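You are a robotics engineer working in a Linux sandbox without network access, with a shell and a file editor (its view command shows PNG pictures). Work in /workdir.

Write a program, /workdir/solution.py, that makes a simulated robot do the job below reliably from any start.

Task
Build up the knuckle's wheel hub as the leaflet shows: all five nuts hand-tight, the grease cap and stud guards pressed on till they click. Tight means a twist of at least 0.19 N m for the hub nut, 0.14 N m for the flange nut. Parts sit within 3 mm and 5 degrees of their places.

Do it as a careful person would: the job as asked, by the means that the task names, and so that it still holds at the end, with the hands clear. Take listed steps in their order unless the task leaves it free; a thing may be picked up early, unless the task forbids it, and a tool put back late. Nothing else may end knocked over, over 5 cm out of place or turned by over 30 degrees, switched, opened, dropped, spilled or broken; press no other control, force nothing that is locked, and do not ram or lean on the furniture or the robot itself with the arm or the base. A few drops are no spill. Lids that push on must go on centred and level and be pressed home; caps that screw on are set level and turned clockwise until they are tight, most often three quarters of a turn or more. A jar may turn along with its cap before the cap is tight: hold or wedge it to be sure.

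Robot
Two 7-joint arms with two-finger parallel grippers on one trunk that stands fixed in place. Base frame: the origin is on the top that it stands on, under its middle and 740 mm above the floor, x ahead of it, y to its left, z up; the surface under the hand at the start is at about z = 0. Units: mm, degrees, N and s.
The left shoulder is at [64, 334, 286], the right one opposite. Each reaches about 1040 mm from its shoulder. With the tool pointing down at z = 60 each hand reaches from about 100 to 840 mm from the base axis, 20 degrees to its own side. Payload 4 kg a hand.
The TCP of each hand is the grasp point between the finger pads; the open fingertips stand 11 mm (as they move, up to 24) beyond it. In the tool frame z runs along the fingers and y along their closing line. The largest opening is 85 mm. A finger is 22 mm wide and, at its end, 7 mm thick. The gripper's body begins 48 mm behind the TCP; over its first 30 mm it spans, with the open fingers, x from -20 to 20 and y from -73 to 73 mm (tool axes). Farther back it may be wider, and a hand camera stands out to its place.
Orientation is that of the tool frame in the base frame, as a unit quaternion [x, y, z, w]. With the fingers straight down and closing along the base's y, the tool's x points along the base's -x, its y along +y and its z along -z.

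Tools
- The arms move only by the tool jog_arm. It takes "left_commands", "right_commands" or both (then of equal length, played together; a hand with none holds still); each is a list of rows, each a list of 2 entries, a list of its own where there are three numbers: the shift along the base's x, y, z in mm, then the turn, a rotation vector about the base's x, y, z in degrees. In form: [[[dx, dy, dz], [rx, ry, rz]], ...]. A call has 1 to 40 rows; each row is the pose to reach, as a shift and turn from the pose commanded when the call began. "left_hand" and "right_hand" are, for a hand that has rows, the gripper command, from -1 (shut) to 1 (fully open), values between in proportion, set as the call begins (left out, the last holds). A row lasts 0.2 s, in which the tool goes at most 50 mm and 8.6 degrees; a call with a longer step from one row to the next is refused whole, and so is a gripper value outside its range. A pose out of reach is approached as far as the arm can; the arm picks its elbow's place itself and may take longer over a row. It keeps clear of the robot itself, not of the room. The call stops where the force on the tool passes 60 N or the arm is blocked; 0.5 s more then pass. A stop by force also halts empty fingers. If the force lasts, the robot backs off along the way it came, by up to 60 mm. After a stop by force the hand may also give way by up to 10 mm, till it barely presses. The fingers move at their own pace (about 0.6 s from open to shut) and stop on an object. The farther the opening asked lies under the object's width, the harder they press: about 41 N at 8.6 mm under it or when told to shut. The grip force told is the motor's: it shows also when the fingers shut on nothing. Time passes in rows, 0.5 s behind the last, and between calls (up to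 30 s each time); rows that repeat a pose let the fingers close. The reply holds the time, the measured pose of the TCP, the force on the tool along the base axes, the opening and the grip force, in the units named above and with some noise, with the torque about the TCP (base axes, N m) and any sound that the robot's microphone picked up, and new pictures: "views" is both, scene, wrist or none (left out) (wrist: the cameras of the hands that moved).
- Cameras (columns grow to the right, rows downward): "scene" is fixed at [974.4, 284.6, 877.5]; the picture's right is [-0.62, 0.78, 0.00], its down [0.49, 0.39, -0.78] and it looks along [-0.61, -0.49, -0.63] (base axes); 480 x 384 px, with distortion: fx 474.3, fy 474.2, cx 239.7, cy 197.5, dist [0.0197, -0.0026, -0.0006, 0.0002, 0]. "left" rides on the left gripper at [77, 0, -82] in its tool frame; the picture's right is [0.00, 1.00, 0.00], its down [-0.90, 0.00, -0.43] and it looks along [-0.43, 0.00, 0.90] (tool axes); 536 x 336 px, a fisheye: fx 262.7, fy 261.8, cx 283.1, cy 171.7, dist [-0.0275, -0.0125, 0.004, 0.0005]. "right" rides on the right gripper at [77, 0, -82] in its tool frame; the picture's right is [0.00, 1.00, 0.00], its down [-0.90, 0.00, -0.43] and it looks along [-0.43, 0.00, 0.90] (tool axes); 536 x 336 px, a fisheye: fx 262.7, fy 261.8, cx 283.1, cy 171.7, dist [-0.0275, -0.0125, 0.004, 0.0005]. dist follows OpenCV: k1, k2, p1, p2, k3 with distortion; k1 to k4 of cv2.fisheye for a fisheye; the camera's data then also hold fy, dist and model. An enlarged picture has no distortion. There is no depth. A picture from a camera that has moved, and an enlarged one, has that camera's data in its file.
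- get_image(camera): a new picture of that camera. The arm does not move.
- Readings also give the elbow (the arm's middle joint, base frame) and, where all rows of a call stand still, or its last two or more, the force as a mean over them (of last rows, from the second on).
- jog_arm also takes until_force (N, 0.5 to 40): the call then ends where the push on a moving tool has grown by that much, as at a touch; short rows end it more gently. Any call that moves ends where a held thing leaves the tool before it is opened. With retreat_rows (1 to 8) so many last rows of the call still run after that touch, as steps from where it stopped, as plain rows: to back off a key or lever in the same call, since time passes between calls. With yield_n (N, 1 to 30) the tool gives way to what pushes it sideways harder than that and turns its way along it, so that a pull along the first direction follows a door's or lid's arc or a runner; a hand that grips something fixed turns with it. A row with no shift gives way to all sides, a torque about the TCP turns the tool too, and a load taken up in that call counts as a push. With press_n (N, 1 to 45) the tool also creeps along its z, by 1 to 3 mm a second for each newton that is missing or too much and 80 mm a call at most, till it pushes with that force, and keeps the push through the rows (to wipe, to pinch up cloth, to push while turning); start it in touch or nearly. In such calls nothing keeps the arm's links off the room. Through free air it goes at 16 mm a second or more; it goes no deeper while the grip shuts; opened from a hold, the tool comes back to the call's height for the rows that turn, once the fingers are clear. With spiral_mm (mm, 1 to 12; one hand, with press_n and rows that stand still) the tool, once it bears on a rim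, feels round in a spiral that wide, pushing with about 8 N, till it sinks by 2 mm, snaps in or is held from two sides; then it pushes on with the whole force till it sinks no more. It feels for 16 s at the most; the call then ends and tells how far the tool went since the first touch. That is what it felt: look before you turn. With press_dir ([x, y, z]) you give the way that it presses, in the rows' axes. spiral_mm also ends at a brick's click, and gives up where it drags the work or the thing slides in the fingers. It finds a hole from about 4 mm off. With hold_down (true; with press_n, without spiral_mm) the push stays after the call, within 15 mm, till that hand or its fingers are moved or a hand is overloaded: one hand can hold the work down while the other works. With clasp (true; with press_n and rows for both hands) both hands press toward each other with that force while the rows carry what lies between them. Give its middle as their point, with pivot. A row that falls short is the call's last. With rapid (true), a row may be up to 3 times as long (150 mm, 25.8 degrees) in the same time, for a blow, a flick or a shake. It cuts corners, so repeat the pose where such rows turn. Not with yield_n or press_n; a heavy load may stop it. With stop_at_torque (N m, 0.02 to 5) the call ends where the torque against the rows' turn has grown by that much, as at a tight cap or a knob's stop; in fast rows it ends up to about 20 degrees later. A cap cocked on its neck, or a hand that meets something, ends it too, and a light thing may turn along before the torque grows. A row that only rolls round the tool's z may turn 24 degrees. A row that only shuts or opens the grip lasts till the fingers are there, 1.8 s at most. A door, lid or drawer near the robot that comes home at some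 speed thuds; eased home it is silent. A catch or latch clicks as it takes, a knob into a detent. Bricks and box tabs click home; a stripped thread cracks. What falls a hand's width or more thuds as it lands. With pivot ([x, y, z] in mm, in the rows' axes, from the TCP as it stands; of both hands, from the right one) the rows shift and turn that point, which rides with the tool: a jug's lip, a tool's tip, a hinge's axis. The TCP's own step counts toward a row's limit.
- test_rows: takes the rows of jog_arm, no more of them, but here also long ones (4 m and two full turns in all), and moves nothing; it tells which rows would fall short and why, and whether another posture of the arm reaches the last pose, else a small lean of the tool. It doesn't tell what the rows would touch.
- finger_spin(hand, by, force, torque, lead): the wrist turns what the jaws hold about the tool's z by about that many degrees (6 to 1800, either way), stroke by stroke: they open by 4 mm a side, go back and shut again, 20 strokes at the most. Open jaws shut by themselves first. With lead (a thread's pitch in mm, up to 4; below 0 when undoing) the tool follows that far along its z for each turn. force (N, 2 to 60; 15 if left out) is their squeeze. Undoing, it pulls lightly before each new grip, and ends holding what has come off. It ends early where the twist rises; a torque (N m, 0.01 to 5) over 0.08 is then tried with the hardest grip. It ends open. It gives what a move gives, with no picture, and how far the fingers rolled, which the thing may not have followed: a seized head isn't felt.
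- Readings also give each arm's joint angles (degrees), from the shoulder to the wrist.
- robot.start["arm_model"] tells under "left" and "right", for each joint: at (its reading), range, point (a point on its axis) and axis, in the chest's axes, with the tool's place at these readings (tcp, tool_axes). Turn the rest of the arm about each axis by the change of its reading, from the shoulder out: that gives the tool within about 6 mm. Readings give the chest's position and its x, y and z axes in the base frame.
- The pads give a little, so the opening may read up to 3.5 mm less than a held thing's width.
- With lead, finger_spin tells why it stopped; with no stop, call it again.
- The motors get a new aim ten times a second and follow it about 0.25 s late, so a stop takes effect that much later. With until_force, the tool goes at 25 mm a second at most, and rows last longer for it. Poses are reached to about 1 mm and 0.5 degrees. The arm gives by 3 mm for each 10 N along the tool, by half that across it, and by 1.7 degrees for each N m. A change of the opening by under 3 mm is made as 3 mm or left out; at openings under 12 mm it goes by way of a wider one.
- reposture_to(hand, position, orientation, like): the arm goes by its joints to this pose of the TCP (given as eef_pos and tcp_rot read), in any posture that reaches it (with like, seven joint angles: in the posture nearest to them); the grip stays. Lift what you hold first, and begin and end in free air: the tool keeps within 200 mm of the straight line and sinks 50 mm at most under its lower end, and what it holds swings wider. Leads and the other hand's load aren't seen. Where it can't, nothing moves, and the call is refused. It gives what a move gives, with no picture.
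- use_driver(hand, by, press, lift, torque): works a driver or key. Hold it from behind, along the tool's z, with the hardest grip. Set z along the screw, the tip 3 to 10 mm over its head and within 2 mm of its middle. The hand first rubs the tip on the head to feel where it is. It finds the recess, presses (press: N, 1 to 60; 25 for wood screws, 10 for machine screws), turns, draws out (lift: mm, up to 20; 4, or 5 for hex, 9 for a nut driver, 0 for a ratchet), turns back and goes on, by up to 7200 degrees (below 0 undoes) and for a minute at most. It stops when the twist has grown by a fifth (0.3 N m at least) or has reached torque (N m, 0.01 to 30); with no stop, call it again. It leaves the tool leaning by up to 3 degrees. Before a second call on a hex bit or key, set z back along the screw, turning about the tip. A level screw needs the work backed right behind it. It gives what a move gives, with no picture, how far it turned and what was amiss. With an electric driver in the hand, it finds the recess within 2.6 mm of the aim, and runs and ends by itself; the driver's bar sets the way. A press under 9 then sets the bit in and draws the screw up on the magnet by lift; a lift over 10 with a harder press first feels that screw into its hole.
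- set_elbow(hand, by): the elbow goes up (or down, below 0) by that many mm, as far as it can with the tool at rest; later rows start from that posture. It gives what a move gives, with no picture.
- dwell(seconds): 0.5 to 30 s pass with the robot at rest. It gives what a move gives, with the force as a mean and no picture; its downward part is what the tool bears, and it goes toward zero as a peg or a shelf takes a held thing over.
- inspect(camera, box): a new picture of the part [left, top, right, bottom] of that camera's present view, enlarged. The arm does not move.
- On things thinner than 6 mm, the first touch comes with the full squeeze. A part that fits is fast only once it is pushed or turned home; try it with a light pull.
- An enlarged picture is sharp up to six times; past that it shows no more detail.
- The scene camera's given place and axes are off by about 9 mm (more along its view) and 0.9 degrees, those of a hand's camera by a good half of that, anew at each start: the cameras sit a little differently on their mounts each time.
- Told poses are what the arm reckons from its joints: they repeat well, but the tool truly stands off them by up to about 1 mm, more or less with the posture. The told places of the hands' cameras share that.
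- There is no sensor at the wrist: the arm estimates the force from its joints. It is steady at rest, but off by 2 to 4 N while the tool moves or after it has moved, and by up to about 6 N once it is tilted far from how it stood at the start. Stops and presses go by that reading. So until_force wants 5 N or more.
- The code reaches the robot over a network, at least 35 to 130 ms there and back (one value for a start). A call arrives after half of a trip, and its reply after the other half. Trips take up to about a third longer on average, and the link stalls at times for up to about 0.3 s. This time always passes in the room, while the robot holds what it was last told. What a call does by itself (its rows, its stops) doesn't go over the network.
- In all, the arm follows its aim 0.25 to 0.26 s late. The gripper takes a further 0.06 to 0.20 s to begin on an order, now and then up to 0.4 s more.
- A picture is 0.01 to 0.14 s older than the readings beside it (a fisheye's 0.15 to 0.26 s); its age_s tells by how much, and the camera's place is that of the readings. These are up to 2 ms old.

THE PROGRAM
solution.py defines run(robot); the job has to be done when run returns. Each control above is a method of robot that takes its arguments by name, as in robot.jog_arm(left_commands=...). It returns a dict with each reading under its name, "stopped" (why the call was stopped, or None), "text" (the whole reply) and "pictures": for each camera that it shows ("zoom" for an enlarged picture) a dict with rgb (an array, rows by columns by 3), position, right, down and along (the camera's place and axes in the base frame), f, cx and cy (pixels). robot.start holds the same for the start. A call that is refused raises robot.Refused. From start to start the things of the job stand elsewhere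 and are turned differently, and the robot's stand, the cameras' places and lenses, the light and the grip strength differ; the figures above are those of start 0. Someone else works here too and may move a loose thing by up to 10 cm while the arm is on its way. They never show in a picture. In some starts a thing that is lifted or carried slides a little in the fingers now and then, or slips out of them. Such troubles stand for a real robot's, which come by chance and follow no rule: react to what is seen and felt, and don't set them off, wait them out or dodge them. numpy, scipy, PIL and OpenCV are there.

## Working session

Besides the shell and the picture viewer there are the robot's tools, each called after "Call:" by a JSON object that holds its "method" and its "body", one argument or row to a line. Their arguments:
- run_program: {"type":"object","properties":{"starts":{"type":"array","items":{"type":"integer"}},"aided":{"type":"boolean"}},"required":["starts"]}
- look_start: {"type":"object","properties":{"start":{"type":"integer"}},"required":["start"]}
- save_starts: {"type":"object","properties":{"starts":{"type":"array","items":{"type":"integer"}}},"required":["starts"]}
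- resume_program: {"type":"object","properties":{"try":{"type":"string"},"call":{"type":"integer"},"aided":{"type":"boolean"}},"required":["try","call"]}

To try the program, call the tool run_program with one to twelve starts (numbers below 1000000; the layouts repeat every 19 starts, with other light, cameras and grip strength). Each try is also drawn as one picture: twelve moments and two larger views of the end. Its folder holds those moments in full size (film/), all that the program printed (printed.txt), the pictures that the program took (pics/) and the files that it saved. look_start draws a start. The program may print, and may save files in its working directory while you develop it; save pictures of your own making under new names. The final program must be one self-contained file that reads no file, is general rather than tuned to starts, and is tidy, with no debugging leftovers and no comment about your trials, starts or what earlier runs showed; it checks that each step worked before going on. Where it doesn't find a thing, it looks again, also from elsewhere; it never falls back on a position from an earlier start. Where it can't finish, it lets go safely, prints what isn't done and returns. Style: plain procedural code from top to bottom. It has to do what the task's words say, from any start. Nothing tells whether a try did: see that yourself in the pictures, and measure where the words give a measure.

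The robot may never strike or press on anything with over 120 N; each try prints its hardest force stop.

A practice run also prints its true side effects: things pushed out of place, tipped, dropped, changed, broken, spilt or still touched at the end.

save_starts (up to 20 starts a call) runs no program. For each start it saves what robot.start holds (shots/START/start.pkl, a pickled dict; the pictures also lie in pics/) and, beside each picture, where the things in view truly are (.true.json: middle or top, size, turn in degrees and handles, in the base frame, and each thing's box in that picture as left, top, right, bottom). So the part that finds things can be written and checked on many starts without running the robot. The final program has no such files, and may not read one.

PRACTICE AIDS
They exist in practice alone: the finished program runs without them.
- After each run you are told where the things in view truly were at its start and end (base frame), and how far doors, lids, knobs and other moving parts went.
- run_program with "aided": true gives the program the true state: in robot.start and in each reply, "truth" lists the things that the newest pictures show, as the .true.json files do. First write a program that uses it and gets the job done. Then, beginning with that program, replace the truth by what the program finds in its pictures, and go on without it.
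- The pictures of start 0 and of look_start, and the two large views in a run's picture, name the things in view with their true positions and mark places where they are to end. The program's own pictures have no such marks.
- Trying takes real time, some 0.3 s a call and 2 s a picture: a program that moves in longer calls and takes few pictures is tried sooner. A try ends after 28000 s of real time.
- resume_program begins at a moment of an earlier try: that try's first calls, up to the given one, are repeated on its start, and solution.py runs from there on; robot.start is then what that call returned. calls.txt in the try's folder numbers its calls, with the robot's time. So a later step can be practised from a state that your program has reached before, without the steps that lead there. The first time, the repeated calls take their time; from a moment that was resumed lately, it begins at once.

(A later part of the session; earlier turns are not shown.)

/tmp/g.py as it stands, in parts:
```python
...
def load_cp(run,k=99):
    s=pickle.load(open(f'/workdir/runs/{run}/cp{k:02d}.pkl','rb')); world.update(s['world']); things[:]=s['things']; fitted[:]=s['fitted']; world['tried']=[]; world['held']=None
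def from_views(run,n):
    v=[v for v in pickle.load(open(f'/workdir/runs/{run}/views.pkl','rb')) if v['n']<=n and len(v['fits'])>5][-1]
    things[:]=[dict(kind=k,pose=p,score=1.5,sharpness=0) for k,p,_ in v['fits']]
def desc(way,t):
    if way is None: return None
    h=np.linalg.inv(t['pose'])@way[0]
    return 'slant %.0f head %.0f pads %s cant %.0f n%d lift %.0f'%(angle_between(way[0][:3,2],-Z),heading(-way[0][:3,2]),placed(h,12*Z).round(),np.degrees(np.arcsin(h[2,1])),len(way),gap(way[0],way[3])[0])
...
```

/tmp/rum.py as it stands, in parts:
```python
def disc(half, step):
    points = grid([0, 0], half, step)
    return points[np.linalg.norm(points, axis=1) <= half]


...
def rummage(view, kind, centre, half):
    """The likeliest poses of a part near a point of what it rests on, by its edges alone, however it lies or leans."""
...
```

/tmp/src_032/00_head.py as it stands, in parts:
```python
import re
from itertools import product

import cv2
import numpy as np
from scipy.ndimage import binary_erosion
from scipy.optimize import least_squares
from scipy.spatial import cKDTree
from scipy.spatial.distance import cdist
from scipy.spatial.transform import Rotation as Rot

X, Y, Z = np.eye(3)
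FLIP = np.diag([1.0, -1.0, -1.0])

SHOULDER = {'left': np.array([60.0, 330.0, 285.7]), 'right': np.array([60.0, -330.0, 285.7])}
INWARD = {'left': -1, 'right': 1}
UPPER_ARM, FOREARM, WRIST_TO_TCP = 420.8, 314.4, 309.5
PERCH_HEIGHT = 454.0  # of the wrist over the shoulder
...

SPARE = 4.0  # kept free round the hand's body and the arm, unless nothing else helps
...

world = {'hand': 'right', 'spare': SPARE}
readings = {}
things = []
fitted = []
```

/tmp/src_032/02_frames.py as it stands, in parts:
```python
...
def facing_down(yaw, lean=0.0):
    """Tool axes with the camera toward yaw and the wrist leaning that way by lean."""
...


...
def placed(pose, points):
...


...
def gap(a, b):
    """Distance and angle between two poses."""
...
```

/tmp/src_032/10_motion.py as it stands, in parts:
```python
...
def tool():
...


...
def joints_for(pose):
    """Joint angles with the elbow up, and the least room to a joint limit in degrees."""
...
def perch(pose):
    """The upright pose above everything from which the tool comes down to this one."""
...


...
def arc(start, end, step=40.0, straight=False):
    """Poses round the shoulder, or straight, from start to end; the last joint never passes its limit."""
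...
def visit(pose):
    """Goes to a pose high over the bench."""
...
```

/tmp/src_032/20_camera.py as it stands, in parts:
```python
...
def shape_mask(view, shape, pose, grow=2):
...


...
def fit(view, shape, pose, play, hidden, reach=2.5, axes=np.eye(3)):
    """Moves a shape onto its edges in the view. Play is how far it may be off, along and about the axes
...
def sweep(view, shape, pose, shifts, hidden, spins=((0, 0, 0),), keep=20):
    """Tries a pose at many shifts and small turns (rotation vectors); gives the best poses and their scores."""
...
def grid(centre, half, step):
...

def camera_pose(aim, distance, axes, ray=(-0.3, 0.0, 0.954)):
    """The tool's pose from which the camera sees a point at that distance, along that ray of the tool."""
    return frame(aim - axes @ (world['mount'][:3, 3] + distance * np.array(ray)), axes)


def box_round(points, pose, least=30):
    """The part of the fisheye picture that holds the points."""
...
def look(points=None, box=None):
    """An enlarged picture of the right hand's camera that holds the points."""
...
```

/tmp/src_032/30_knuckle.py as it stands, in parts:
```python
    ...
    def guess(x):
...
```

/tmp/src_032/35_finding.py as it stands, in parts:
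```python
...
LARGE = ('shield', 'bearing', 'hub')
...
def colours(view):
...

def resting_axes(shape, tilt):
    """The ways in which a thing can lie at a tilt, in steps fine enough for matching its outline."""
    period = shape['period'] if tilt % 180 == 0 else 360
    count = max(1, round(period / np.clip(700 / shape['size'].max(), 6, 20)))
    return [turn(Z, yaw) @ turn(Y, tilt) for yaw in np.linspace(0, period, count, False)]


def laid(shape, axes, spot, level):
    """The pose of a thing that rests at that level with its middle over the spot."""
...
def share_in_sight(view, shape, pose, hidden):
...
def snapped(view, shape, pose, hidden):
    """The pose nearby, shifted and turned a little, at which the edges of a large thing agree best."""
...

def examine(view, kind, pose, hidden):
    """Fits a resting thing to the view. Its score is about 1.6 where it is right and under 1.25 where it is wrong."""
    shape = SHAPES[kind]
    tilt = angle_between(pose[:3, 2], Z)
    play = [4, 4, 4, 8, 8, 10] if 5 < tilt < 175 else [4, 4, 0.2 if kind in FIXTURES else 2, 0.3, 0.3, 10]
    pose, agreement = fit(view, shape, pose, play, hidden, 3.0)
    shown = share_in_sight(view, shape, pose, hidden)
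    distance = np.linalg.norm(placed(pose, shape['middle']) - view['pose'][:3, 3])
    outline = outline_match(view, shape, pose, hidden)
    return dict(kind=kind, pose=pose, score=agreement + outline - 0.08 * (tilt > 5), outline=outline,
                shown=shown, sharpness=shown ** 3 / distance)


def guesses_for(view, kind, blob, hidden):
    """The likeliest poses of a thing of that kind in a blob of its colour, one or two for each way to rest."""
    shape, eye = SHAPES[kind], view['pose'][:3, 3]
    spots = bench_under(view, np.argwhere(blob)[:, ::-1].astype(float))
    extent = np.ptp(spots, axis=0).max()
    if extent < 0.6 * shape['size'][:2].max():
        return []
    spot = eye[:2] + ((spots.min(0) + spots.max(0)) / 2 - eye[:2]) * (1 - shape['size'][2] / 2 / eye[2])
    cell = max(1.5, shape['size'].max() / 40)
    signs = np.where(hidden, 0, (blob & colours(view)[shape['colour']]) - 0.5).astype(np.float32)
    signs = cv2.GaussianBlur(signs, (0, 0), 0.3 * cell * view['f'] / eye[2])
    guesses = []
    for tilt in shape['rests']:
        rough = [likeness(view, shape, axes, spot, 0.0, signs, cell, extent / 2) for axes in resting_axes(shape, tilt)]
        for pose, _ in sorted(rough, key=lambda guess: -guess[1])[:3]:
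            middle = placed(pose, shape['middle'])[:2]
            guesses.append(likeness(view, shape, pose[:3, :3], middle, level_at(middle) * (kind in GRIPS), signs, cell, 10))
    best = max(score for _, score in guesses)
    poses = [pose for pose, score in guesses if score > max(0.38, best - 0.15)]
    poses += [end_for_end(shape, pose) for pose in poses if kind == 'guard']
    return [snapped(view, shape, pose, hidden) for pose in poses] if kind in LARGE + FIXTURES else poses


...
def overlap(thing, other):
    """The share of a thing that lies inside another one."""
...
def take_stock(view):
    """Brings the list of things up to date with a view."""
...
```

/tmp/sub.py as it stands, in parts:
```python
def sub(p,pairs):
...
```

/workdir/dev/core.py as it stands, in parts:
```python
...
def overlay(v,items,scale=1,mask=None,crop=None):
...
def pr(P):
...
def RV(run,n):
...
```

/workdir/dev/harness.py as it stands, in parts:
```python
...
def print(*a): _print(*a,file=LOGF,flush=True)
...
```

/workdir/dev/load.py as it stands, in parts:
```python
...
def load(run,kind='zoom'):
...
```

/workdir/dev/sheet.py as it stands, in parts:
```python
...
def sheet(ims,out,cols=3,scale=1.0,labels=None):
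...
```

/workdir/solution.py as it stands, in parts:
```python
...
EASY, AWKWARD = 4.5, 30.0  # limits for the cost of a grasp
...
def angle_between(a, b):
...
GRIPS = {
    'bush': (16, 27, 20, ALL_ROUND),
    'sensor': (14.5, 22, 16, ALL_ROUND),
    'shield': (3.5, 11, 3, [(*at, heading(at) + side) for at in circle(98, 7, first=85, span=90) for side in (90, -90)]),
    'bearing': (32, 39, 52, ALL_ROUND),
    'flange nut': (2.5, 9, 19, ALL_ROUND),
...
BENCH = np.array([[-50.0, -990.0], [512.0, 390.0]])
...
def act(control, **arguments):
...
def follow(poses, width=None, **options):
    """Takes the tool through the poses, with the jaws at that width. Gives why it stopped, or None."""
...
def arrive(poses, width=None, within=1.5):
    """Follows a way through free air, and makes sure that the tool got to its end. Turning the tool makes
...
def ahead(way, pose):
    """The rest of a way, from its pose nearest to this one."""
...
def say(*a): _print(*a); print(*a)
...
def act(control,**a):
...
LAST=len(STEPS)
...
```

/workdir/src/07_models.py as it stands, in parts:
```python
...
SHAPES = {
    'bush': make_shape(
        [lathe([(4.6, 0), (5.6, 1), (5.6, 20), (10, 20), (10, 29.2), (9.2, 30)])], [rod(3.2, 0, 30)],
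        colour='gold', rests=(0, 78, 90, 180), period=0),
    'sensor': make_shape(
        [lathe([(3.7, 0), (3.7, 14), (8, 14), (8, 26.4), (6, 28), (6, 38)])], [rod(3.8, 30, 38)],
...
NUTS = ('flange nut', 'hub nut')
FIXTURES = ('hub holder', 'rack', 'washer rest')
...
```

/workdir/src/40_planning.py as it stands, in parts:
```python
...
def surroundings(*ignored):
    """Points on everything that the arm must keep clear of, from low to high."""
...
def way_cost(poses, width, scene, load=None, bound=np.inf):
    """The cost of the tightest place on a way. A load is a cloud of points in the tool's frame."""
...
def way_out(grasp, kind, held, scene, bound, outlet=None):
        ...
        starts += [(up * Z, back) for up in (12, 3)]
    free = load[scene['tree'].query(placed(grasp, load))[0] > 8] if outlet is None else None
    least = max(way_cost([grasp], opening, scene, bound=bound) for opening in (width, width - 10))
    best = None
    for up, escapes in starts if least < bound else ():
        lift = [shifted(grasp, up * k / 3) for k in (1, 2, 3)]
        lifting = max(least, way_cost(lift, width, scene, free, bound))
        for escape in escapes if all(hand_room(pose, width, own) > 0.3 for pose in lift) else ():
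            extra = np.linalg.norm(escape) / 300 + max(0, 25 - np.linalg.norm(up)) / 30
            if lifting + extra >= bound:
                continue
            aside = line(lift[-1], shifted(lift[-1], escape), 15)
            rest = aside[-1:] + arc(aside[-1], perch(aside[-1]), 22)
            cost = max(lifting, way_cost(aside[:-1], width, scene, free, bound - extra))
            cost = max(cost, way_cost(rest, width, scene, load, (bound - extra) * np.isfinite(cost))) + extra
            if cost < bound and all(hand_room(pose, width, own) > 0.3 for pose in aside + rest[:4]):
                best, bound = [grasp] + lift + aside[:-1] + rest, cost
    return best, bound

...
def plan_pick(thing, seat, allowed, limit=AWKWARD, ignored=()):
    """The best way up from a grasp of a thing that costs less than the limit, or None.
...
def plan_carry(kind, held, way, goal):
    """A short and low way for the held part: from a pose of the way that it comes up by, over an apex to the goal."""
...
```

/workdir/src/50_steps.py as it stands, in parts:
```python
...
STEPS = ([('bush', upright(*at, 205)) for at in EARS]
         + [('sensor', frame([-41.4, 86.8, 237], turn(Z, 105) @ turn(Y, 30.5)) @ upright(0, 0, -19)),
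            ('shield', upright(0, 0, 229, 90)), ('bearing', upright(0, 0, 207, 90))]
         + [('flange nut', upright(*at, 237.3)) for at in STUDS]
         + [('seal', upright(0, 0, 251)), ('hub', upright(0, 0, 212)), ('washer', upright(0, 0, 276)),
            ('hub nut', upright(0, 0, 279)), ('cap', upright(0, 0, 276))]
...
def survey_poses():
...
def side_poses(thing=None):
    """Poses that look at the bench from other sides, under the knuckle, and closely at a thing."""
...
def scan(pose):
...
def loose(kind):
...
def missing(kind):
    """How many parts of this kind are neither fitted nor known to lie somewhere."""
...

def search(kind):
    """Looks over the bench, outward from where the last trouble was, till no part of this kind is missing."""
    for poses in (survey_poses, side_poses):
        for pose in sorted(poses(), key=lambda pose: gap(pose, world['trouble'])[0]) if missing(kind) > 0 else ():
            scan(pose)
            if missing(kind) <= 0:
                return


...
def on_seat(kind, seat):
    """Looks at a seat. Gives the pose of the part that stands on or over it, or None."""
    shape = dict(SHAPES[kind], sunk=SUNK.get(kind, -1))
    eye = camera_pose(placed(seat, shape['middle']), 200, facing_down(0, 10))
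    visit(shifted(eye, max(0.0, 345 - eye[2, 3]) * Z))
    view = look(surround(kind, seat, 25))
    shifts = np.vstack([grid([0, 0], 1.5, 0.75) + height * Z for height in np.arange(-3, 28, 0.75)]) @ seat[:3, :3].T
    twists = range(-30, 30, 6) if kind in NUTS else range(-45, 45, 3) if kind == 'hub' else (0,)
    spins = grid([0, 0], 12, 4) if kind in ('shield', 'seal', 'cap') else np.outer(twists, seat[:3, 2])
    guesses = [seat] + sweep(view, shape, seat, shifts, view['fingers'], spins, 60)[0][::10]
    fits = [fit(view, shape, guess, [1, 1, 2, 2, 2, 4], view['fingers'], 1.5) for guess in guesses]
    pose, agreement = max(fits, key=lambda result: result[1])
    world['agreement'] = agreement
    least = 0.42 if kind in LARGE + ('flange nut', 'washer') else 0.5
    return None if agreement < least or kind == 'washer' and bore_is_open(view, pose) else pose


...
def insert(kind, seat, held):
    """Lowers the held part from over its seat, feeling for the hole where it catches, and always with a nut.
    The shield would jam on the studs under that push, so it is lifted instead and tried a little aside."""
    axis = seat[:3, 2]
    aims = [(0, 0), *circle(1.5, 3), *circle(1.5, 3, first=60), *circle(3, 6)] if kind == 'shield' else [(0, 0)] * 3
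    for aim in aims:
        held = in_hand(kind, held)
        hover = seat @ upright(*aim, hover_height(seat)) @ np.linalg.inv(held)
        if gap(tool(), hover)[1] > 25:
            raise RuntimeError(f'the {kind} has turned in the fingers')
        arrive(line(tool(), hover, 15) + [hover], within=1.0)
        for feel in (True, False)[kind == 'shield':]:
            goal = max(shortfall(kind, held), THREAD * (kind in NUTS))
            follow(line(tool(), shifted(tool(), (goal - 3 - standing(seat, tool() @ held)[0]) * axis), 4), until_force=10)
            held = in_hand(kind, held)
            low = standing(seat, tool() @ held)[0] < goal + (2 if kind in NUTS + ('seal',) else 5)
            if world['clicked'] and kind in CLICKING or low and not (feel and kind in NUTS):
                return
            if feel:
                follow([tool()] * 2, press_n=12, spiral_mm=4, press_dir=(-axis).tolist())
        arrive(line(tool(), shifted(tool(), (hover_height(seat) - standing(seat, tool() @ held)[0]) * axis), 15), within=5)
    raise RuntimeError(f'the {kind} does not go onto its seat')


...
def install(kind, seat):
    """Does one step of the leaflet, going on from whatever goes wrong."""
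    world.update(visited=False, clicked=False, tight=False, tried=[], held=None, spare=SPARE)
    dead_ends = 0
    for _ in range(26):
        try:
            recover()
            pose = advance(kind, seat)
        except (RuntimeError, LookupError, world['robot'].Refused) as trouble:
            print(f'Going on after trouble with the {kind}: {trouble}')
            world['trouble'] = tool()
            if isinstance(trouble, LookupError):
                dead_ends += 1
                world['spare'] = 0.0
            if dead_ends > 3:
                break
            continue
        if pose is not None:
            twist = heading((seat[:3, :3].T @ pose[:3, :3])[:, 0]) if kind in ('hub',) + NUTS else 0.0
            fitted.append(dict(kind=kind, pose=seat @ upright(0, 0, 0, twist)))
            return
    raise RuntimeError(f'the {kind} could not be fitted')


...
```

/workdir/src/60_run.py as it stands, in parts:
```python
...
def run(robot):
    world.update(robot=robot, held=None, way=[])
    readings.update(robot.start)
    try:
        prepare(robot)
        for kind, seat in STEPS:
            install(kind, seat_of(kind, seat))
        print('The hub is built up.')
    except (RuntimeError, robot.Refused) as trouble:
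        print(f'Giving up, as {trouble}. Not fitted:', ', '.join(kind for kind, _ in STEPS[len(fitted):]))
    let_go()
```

View /tmp/s.png

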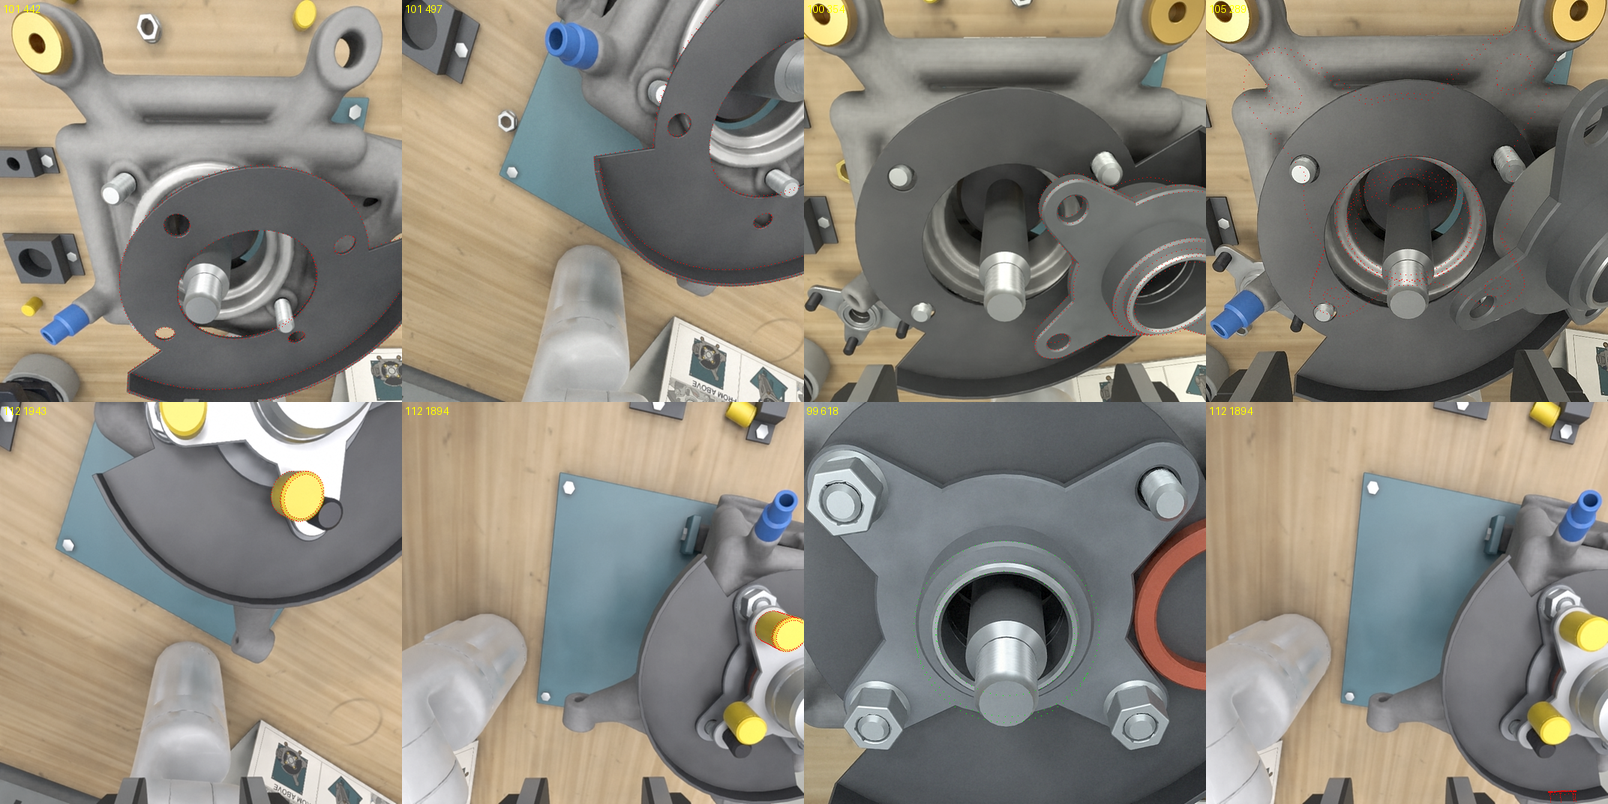

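```bash
cd /workdir; export OMP_NUM_THREADS=1 OPENBLAS_NUM_THREADS=1; cat > /tmp/e.py <<'E'
exec(open('/tmp/sub.py').read())
sub('src/20_camera.py',[('''def camera_pose(aim''','''def disc(half, step):
    points = grid([0, 0], half, step)
    return points[np.linalg.norm(points, axis=1) <= half]


def reduced(view, hidden, factor):
    """Smaller copies of a view and a mask, for coarse searches."""
    tone, hidden = (cv2.resize(image.astype(np.float32), None, fx=1 / factor, fy=1 / factor, interpolation=cv2.INTER_AREA)
                    for image in (view['tone'], hidden))
    return dict(pose=view['pose'], f=view['f'] / factor, centre=(view['centre'] + 0.5) / factor - 0.5, tone=tone), hidden > 0.5


def camera_pose(aim''')])
sub('src/35_finding.py',[
('''def resting_axes(shape, tilt):
    """The ways in which a thing can lie at a tilt, in steps fine enough for matching its outline."""
    period = shape['period'] if tilt % 180 == 0 else 360
    count = max(1, round(period / np.clip(700 / shape['size'].max(), 6, 20)))
''','''def turn_step(shape):
    """A turn small enough for matching the outline of a thing."""
    return np.clip(700 / shape['size'].max(), 6, 20)


def resting_axes(shape, tilt):
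    """The ways in which a thing can lie at a tilt."""
    period = shape['period'] if tilt % 180 == 0 else 360
    count = max(1, round(period / turn_step(shape)))
'''),
('''def examine(view''','''def rummage(view, shape, ground, half, hidden):
    """The likeliest poses of a fallen part within half of a point that it rests on, by its edges, however it leans."""
    pixel, step = min(2.5, shape['size'].max() / 25), turn_step(shape)
    small, mask = reduced(view, hidden, max(1, pixel * view['f'] / np.linalg.norm(ground - view['pose'][:3, 3])))
    guesses = []
    for axes in [axes for tilt in shape['rests'] for axes in resting_axes(shape, tilt)]:
        guesses += zip(*sweep(small, shape, laid(shape, axes, ground[:2], ground[2]), disc(half, 1.4 * pixel), mask, disc(33, step), 4))
    spins, fits = list(product((-0.4 * step, 0, 0.4 * step), repeat=3)), []
    for pose, _ in sorted(guesses, key=lambda guess: -guess[1])[:30]:
        pose = sweep(view, shape, pose, disc(2 * pixel, pixel / 3), hidden, spins, 1)[0][0]
        for reach in (2 * pixel, pixel):
            pose, agreement = fit(view, shape, pose, [2, 2, 6, 5, 5, 5], hidden, reach)
        fits.append((agreement * min(1, share_in_sight(view, shape, pose, hidden) / 0.7), pose))
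    return [pose for _, pose in sorted(fits, key=lambda result: -result[0])[:8]]


def examine(view'''),
('''    return [snapped(view, shape, pose, hidden) for pose in poses] if kind in LARGE + FIXTURES else poses
''','''    if kind in LARGE + FIXTURES:
        poses = [snapped(view, shape, pose, hidden) for pose in poses]
    if kind in LARGE and kind == world['fallen'] and best > 0.2:
        poses += rummage(view, shape, np.r_[spot, 0], 35, hidden)[:3]
    return poses
'''),
])
sub('src/50_steps.py',[
('''def search(kind):
    """Looks over the bench, outward from where the last trouble was, till no part of this kind is missing."""
    for poses in (survey_poses, side_poses):
        for pose in sorted(poses(), key=lambda pose: gap(pose, world['trouble'])[0]) if missing(kind) > 0 else ():
            scan(pose)
            if missing(kind) <= 0:
                return
''','''def seconded(kind, pose, first, other):
    """A part seen in the first view, moved along that line of sight to where the other view shows it; and how well it agrees."""
    shape = SHAPES[kind]
    ray = placed(pose, shape['middle']) - first['pose'][:3, 3]
    pose = sweep(other, shape, pose, np.outer(np.arange(-0.12, 0.12, 0.002), ray), other['blocked'], keep=1)[0][0]
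    scores = []
    for view in (other, first, other):
        pose, agreement = fit(view, shape, pose, [0.3, 0.3, 0.3, 2, 2, 2], view['blocked'], 1.5)
        scores.append(agreement * min(1, share_in_sight(view, shape, pose, view['blocked']) / 0.7))
    return dict(kind=kind, pose=pose, score=min(scores[1:]), sharpness=0.0)


def search_knuckle(kind):
    """Seeks a part that has fallen on the knuckle. It has to show from two sides, and lie outside all that is fitted."""
    shape, ground, views = SHAPES[kind], placed(world['knuckle'], 238 * Z), []
    for yaw in (20, -100, 140):
        visit(camera_pose(ground, 330, facing_down(yaw, 5), (-0.19, 0, 0.982)))
        view = look(ground + disc(125, 25))
        other_colour = cv2.dilate(colours(view)[shape['colour']].astype(np.uint8), np.ones((13, 13))) == 0
        twins = [shape_mask(view, shape, part['pose']) for part in fitted if part['kind'] == kind]
        view['blocked'] = np.any([view['fingers'], other_colour, *twins], 0)
        views.append(view)
    for view in views:
        found = [seconded(kind, pose, view, other) for pose in rummage(view, shape, ground, 100, view['blocked'])
                 for other in views if other is not view]
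        found = [thing for thing in found if thing['score'] > 0.42 and sum(overlap(thing, part) for part in fitted) < 0.2]
        if found:
            thing = max(found, key=lambda thing: thing['score'])
            lowest = placed(thing['pose'], shape['hull'])[:, 2].min()
            return things.append(dict(thing, outlet=max(30, 300 - lowest) * Z))


def search_bench(kind, poses):
    """Looks from these poses, outward from where the last trouble was, till no part of this kind is missing."""
    for pose in sorted(poses, key=lambda pose: gap(pose, world['trouble'])[0]):
        if missing(kind) > 0:
            scan(pose)


def search(kind):
    search_bench(kind, survey_poses())
    if missing(kind) > 0 and world['visited']:
        search_knuckle(kind)
    if missing(kind) > 0:
        search_bench(kind, side_poses())
'''),
("if kind in ('shield', 'seal', 'cap') else np.outer","if kind in ('shield', 'seal', 'cap', 'sensor') else np.outer"),
("(2 if kind in NUTS + ('seal',) else 5)","(2 if kind in NUTS + ('seal', 'sensor') else 5)"),
("world.update(visited=False, clicked=False, tight=False, tried=[], held=None, spare=SPARE)","world.update(visited=False, clicked=False, tight=False, tried=[], held=None, fallen=None, spare=SPARE)"),
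("            world['trouble'] = tool()\n            if isinstance","            world.update(trouble=tool(), fallen=kind)\n            if isinstance"),
])
sub('src/00_head.py',[("world = {'hand': 'right', 'spare': SPARE}","world = {'hand': 'right', 'spare': SPARE, 'held': None, 'fallen': None, 'way': []}")])
sub('src/60_run.py',[("    world.update(robot=robot, held=None, way=[])\n","    world['robot'] = robot\n")])
E
python3 /tmp/e.py; cat > /tmp/a.py <<'E'
exec(open('/tmp/g.py').read())
load_cp('032_start104',4); ground=placed(world['knuckle'],238*Z); sc=surroundings()
for dy in (0,100):
  for yaw in (20,-100,140):
    p=camera_pose(ground+dy*Y, 330, facing_down(yaw, 5), (-0.19, 0, 0.982)); print(p[:3,3],joints_for(p)[1],way_cost([p]+arc(p,perch(p)),85,sc))
import builtins
world['lens']=pickle.load(open('/workdir/runs/032_start104/cp00.pkl','rb'))['world']['lens']
p=camera_pose(ground, 330, facing_down(20, 5), (-0.19, 0, 0.982)); print(box_round(ground+disc(125,25),p))
run='032_start104'; world['fallen']='bearing'
for n in (450,455,606,639):
    from_views(run,n); things[:]=[t for t in things if t['kind']!='bearing']; t0=time.time(); take_stock(RV(run,n)); print(n,'%.0fs'%(time.time()-t0),[(pr(t['pose']),round(t['score'],2)) for t in loose('bearing')])
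for s,k,n1,n2,cp in [(101,'shield',442,497,3),(112,'guard',1943,1894,17)]:
    run=f'032_start{s}'; load_cp(run,cp); vs=[RV(run,n1),RV(run,n2)]; shape=SHAPES[k]; ground=placed(world['knuckle'],238*Z)
    for view in vs:
        oc=cv2.dilate(colours(view)[shape['colour']].astype(np.uint8), np.ones((13, 13))) == 0
        view['blocked']=np.any([view['fingers'],oc]+[shape_mask(view, shape, part['pose']) for part in fitted if part['kind'] == k],0)
    t0=time.time()
    for P in rummage(vs[0],shape,ground,100,vs[0]['blocked']):
        t=seconded(k,P,*vs); print(s,placed(t['pose'],shape['middle']),pr(t['pose'])[3:],round(t['score'],2),sum(overlap(t,p) for p in fitted))
    print(time.time()-t0)
E
python3 /tmp/a.py
```

```text
[ 318.42 -300.52  483.11] 6.384142823700287 1.2729748159504344
[ 313.16 -302.69  483.11] 11.628519893484466 0.19536839157439934
[ 313.91 -297.04  483.11] 13.538491447520116 0.06934144985351776
[ 318.42 -200.52  483.11] 6.3160989920141475 1.3093549120364747
[ 313.16 -202.69  483.11] 13.759725502384512 0.05763504363288008
[ 313.91 -197.04  483.11] 12.718755450057813 0.11736299784807414
[191, 10, 379, 184]
450 42s []
455 10s [(array([ 400.46, -368.33,    5.27,  113.3 ,   13.31]), np.float64(1.6))]
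606 23s [(array([ 401.64, -369.23,    6.96,  113.68,   12.26]), np.float64(1.43))]
639 14s [(array([ 401.47, -367.28,    5.82,  112.97,   13.03]), np.float64(1.41))]
101 [ 277.23 -334.24  244.4 ] [79.3  15.23] 0.52 0.0
101 [ 277.23 -334.18  244.37] [79.36 15.15] 0.52 0.0
101 [ 277.25 -334.17  244.36] [79.39 15.11] 0.52 0.0
101 [ 277.23 -334.22  244.38] [79.32 15.2 ] 0.52 0.0
101 [ 277.25 -334.26  244.4 ] [79.28 15.22] 0.51 0.0
101 [ 277.24 -334.24  244.38] [79.32 15.19] 0.52 0.0
101 [ 277.23 -334.26  244.42] [79.27 15.25] 0.52 0.0
101 [ 277.05 -331.78  246.6 ] [72.32 15.4 ] 0.47 0.0
55.30743145942688Traceback (most recent call last):
  File "/tmp/a.py", line 13, in <module>
    run=f'032_start{s}'; load_cp(run,cp); vs=[RV(run,n1),RV(run,n2)]; shape=SHAPES[k]; ground=placed(world['knuckle'],238*Z)
                         ~~~~~~~^^^^^^^^
  File "<string>", line 4, in load_cp
FileNotFoundError: [Errno 2] No such file or directory: '/workdir/runs/032_start112/cp17.pkl'
```

```bash
cd /workdir; export OMP_NUM_THREADS=1 OPENBLAS_NUM_THREADS=1; cat > /tmp/e.py <<'E'
exec(open('/tmp/sub.py').read())
sub('src/50_steps.py',[("visit(camera_pose(ground, 330, facing_down(yaw, 5), (-0.19, 0, 0.982)))","visit(camera_pose(ground, 315, facing_down(yaw), (-0.22, 0, 0.975)))"),
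("[0.3, 0.3, 0.3, 2, 2, 2], view['blocked'], 1.5)","[1, 1, 1, 2, 2, 2], view['blocked'], 2.0)")])
E
python3 /tmp/e.py; ls runs/032_start112/cp*|tail -3; cat > /tmp/a.py <<'E'
exec(open('/tmp/g.py').read())
load_cp('032_start104',4); ims=[]
run='032_start104'; world['fallen']='bearing'
for n in (606,):
    from_views(run,n); things[:]=[t for t in things if t['kind']!='bearing']; t0=time.time(); v=RV(run,n); take_stock(v); ims.append(overlay(v,[('bearing',loose('bearing')[0]['pose'])],2,crop=500))
    t=loose('bearing')[0]; world['tried']=[]; t0=time.time(); print(desc(plan_pick(t,world['knuckle']@STEPS[4][1],lambda g:True),t),time.time()-t0)
for s,k,n1,n2,cp in [(101,'shield',442,497,3),(112,'guard',1943,1894,16)]:
    run=f'032_start{s}'; load_cp(run,cp); vs=[RV(run,n1),RV(run,n2)]; shape=SHAPES[k]; ground=placed(world['knuckle'],238*Z)
    for view in vs:
        oc=cv2.dilate(colours(view)[shape['colour']].astype(np.uint8), np.ones((13, 13))) == 0
        view['blocked']=np.any([view['fingers'],oc]+[shape_mask(view, shape, part['pose']) for part in fitted if part['kind'] == k],0)
    t0=time.time(); F=[]
    for P in rummage(vs[0],shape,ground,100,vs[0]['blocked'])[:5]:
        t=seconded(k,P,*vs); F.append(t); print(s,placed(t['pose'],shape['middle']),pr(t['pose'])[3:],round(t['score'],2),sum(overlap(t,p) for p in fitted))
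    print(time.time()-t0); t=max(F,key=lambda t:t['score']); t['outlet']=max(30,300-placed(t['pose'],shape['hull'])[:,2].min())*Z
    things[:]=[x for x in things if x['kind']!=k]+[t]
    ims.append(overlay(vs[1],[(k,t['pose'])],2,crop=500))
    t0=time.time(); print(desc(plan_pick(t,None,lambda g:True),t),time.time()-t0)
sheet(ims,'/tmp/s.png',3,1,range(3))
E
python3 /tmp/a.py
```

```text
runs/032_start112/cp15.pkl
runs/032_start112/cp16.pkl
runs/032_start112/cp99.pkl
slant 42 head 8 pads [ 0.  1. 45.] cant 0 n25 lift 30 4.521211624145508
101 [ 277.73 -333.89  247.81] [79.43 16.54] 0.64 0.0
101 [ 277.73 -333.89  247.81] [79.43 16.55] 0.64 0.0
101 [ 277.73 -333.89  247.8 ] [79.42 16.53] 0.64 0.0
101 [ 277.72 -333.9   247.8 ] [79.42 16.54] 0.64 0.0
101 [ 277.72 -333.9   247.79] [79.42 16.53] 0.64 0.0
55.565210819244385
slant 17 head -139 pads [-80.  56.  16.] cant 0 n13 lift 82 0.3388066291809082
112 [ 281.14 -273.01  277.81] [-7.4  12.42] 0.52 0.14814814814814814
112 [ 280.89 -272.64  277.61] [8.44 5.12] 0.47 0.1111111111111111
112 [ 280.32 -272.89  277.71] [-0.02 11.08] 0.48 0.12962962962962962
112 [ 287.06 -279.88  240.05] [ 35.86 115.41] 0.34 0.3333333333333333
112 [ 286.11 -275.    251.79] [ 44.19 115.95] 0.45 0.17592592592592593
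11.708731889724731
slant 35 head 70 pads [ 0.  0. 34.] cant -0 n15 lift 36 39.91882610321045
```

View /tmp/s.png

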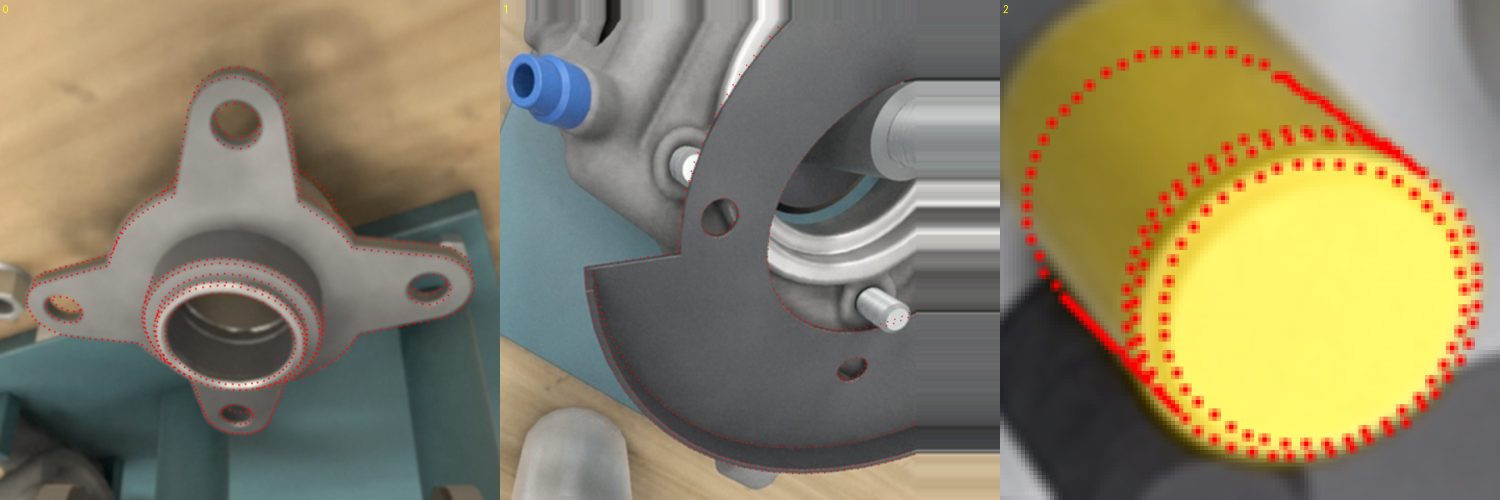

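```bash
cd /workdir; export OMP_NUM_THREADS=1 OPENBLAS_NUM_THREADS=1; cat > /tmp/a.py <<'E'
exec(open('/tmp/g.py').read())
ims=[]
for s,k,n1,n2,cp in [(112,'guard',1943,1894,16)]:
    run=f'032_start{s}'; load_cp(run,cp); vs=[RV(run,n1),RV(run,n2)]; shape=SHAPES[k]; ground=placed(world['knuckle'],238*Z)
    print([ (p['kind'],p['pose'][:3,3]) for p in fitted[-3:]])
    for view in vs:
        oc=cv2.dilate(colours(view)[shape['colour']].astype(np.uint8), np.ones((13, 13))) == 0
        view['blocked']=np.any([view['fingers'],oc]+[shape_mask(view, shape, part['pose']) for part in fitted if part['kind'] == k],0)
    R=rummage(vs[0],shape,ground,100,vs[0]['blocked'])
    for P in R: print(placed(P,shape['middle']),pr(P)[3:])
    for v in vs: ims.append(overlay(v,[(k,R[0])],1,v['blocked']))
sheet(ims,'/tmp/s.png',3,1,range(2))
E
python3 /tmp/a.py
```

```text
[('cap', array([ 314.99, -249.94,  275.97])), ('guard', array([ 349.51, -215.25,  265.5 ])), ('guard', array([ 280.31, -215.42,  265.5 ]))]
[ 283.15 -279.22  251.79] [-7.49 13.79]
[ 281.83 -277.12  258.34] [8.14 6.77]
[ 281.36 -279.27  251.45] [-0.55 12.  ]
[ 286.04 -277.64  248.7 ] [ 36.22 116.03]
[ 285.44 -277.18  248.37] [ 44.36 116.06]
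[ 285.44 -277.14  248.53] [ 44.44 116.15]
[ 285.44 -277.22  248.22] [ 44.31 115.97]
[ 286.28 -282.12  246.1 ] [-34.03 131.4 ]
```

View /tmp/s.png

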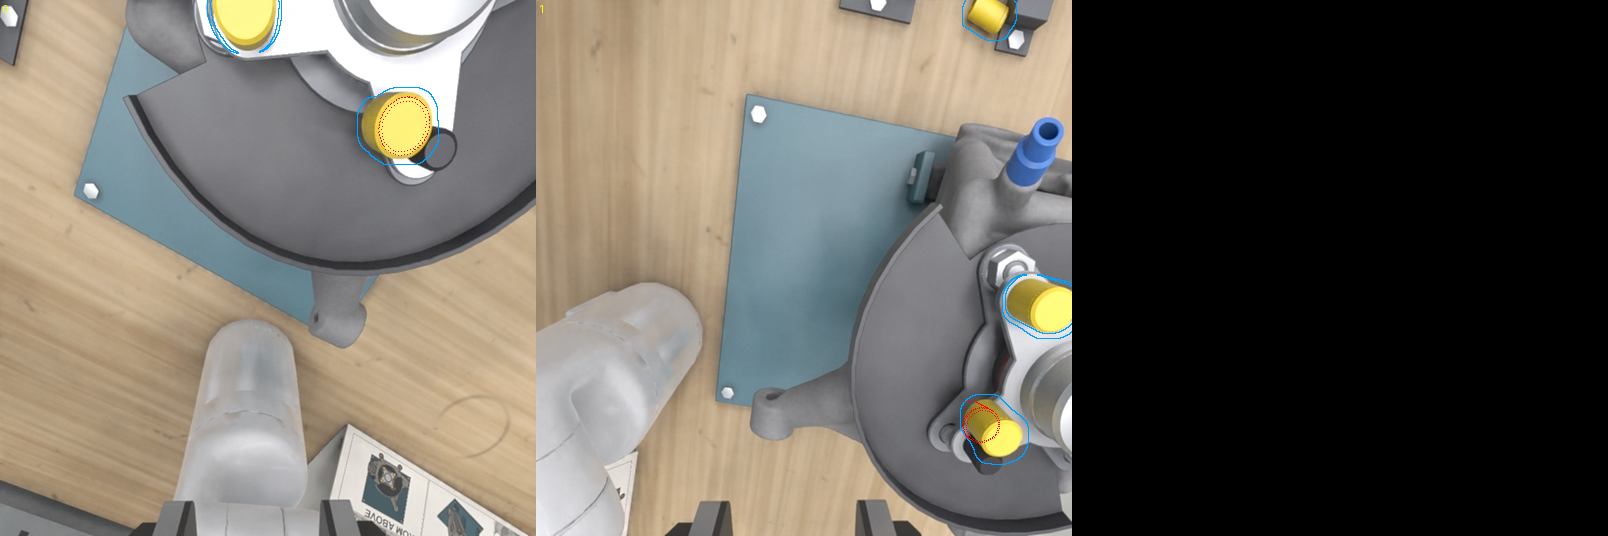

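```bash
cd /workdir; export OMP_NUM_THREADS=1 OPENBLAS_NUM_THREADS=1; cat > /tmp/e.py <<'E'
exec(open('/tmp/sub.py').read())
sub('src/50_steps.py',[("placed(world['knuckle'], 238 * Z), []","placed(world['knuckle'], 235 * Z), []"),
("""        found = [seconded(kind, pose, view, other) for pose in rummage(view, shape, ground, 100, view['blocked'])
                 for other in views if other is not view]
""","""        poses = [pose for up in (0, 30)[:1 + (kind not in LARGE)] for pose in rummage(view, shape, ground + up * Z, 100, view['blocked'])]
        found = [seconded(kind, pose, view, other) for pose in poses for other in views if other is not view]
""")])
sub('src/40_planning.py',[("""            extra = np.linalg.norm(escape) / 300 + max(0, 25 - np.linalg.norm(up)) / 30
""","""            extra = np.linalg.norm(escape) / 300 + max(0, 25 - np.linalg.norm(up)) / 30
            extra += np.clip(grasp[0, 3] + escape[0] + 30 - BENCH[1, 0], 0, max(0, escape[0])) / 40
""")])
E
python3 /tmp/e.py
cat > /tmp/stress2.py <<'E'

# ---- practice only: let go of parts low over the bench or over the knuckle
CAP=5400
class Skip(Exception): pass
RNG=np.random.default_rng(); DROP=[None]; ENDS=[False]
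ALL=list(STEPS); STEPS[:]=[ALL[i] for i in (0,2,3,4,5,7,9,10,11,12,13,14,16)]; LAST=len(STEPS)
def missing(kind): return sum(s[0]==kind for s in ALL)-sum(p['kind']==kind for p in things+fitted)
_ends=endwise_grasps
def endwise_grasps(thing): return [(c-3.5*ENDS[0],g) for c,g in _ends(thing)]
_plan_pick=plan_pick
def plan_pick(thing,seat,allowed,limit=AWKWARD,ignored=()):
    return _plan_pick(thing,None if ENDS[0] and abs(thing['pose'][2,2])<.35 and thing['kind'] not in LARGE else seat,allowed,limit,ignored)
_grip=grip
def grip(thing,way):
    if abs((np.linalg.inv(way[0])@thing['pose'])[1,2])>.7: ENDS[0]=False; print('   ENDWISE',thing['kind'])
    return _grip(thing,way)
_sk=search_knuckle
def search_knuckle(kind):
    n=len(things); t0=time.time(); _sk(kind)
    print('   COMBED',kind,[(placed(t['pose'],SHAPES[kind]['middle']),round(angle_between(t['pose'][:3,2],Z)),round(t['score'],2)) for t in things[n:]],round(time.time()-t0))
_carry=carry
def carry(kind,held,way,goal):
    if not DROP[0] or goal[2,3]<200: return _carry(kind,held,way,goal)
    mode=DROP[0]; DROP[0]=None
    route=plan_carry(kind,held,ahead(world['way'],tool()),goal)
    world['way']=route+ahead(way,goal)
    c=world['knuckle'][:2,3]
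    ks=[k for k,p in enumerate(route) if k>1 and (90<p[2,3]<190 if mode=='low' else 18<np.linalg.norm((p@held)[:2,3]-c)<(60 if kind=='shield' else 78) and gap(p,goal)[0]>12)]
    k=int(RNG.choice(ks)) if ks else len(route)-2
    arrive(route[:k+1],within=5); print('   DROP',kind,mode,k,len(route),tool()[:3,3])
    follow([tool()]*2,GRIPS[kind][2]+14); world['held']=None
    raise RuntimeError('the held thing left the tool')
_fetch=fetch
def fetch(kind,seat):
    try: return _fetch(kind,seat)
    except LookupError as e:
        if 'to be seen' in str(e) or world['spare']==0: raise Skip(str(e))
        raise
_install=install
def install(kind,seat):
    u=RNG.random(); ENDS[0]=RNG.random()<.6
    DROP[0]=({'bush':['low']*3+[None],'sensor':['low','low','top',None],'shield':['top',None,None,None],'bearing':['top','top',None,None],'hub':['top',None,None,None],
             'seal':['top']*3+[None],'washer':['top']*3+[None]}.get(kind,['top','top','low',None]))[int(4*u)]
    try: _install(kind,seat)
    except (Skip,RuntimeError) as e:
        say('SKIPPED',kind,e); r=act('get_image',camera='scene'); cv2.imwrite(f'scene{N[0]:04d}.png',r['pictures']['scene']['rgb'][...,::-1])
        for t in r.get('truth',[]):
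            if t['name'].endswith(kind): print('   LOST?',t['name'],t['centre'],t['yaw'],t['tilt'])
        fitted.append(dict(kind=kind,pose=seat))
        if kind in LARGE: raise
E
python3 dev/build.py --extra /tmp/stress2.py; grep -n "LAST" solution.py | head; cat > /tmp/a.py <<'E'
exec(open('/tmp/g.py').read())
# dry run of search_knuckle's code on old views
run='032_start112'; load_cp(run,16); world['fallen']=None; Q=[RV(run,n) for n in (1943,1894,2023)]
visit=lambda p:None; look=lambda p:Q.pop(0); things[:]=[t for t in things if t['kind']!='guard']
t0=time.time(); search_knuckle('guard'); t=things[-1]; print(t['kind'],pr(t['pose']),t['score'],t['outlet'],time.time()-t0)
t0=time.time(); print(desc(plan_pick(t,None,lambda g:True),t),time.time()-t0)
E
python3 /tmp/a.py; head -c 600 /tmp/r1; timeout 400 python3 /tmp/plan_all.py 028_start77 028_start85 2>&1 | tail -40 | cut -c1-170
```

```text
1972 lines
1911:        for step in range(first,LAST):
1915:        checkpoint(LAST); say('finished at',readings['clock'],'wall',round(time.time()-T0))
1920:LAST=len(STEPS)
1927:ALL=list(STEPS); STEPS[:]=[ALL[i] for i in (0,2,3,4,5,7,9,10,11,12,13,14,16)]; LAST=len(STEPS)
guard [ 279.09 -270.41  267.67   -8.      0.41] 0.8337230253107072 [ 0.    0.   32.39] 22.706493854522705
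slant 25 head 51 pads [ 0.  0. 34.] cant 0 n13 lift 32 25.557551383972168
026_start95 022_start39 026_start59 022_start41 022_start42 022_start43 026_start63 022_start45 026_start65 026_start66028_start77 1 128s
     bush R [  78 -176] tilt 0 slant 25 head 75 pads [ 0.  0. 32.] cant -0 2s
     flange nut R! [ 292 -160] tilt 0 slant 30 head 100 pads [ 4.  4. 18.] cant 0 69s
     hub R [407 -73] tilt 0 slant 0 head 46 pads [ 0.  0. 44.] cant 0 0s
     cap R [ 420 -286] tilt 0 slant 25 head -0 pads [-0. -0. 17.] cant 0 3s
028_start85 9 42s
     bush R [  57 -238] tilt 0 slant 40 head 75 pads [ 0.  1. 32.] cant 0 4s
     sensor R [ 174 -221] tilt 0 slant 25 head 75 pads [ 0.  0. 30.] cant -0 2s
     flange nut R [ 414 -274] tilt 0 slant 30 head -10 pads [ 0. -0. 18.] cant -0 4s
     flange nut R [  24 -142] tilt 0 slant 35 head 24 pads [ 1. -0. 19.] cant 0 5s
     hub R! [ 213 -114] tilt 52 slant 35 head 101 pads [ 5. -0. 22.] cant 0 REGRASP 2s
     guard R [ 431 -232] tilt 0 slant 25 head -0 pads [-0.  0. 19.] cant 0 8s
```

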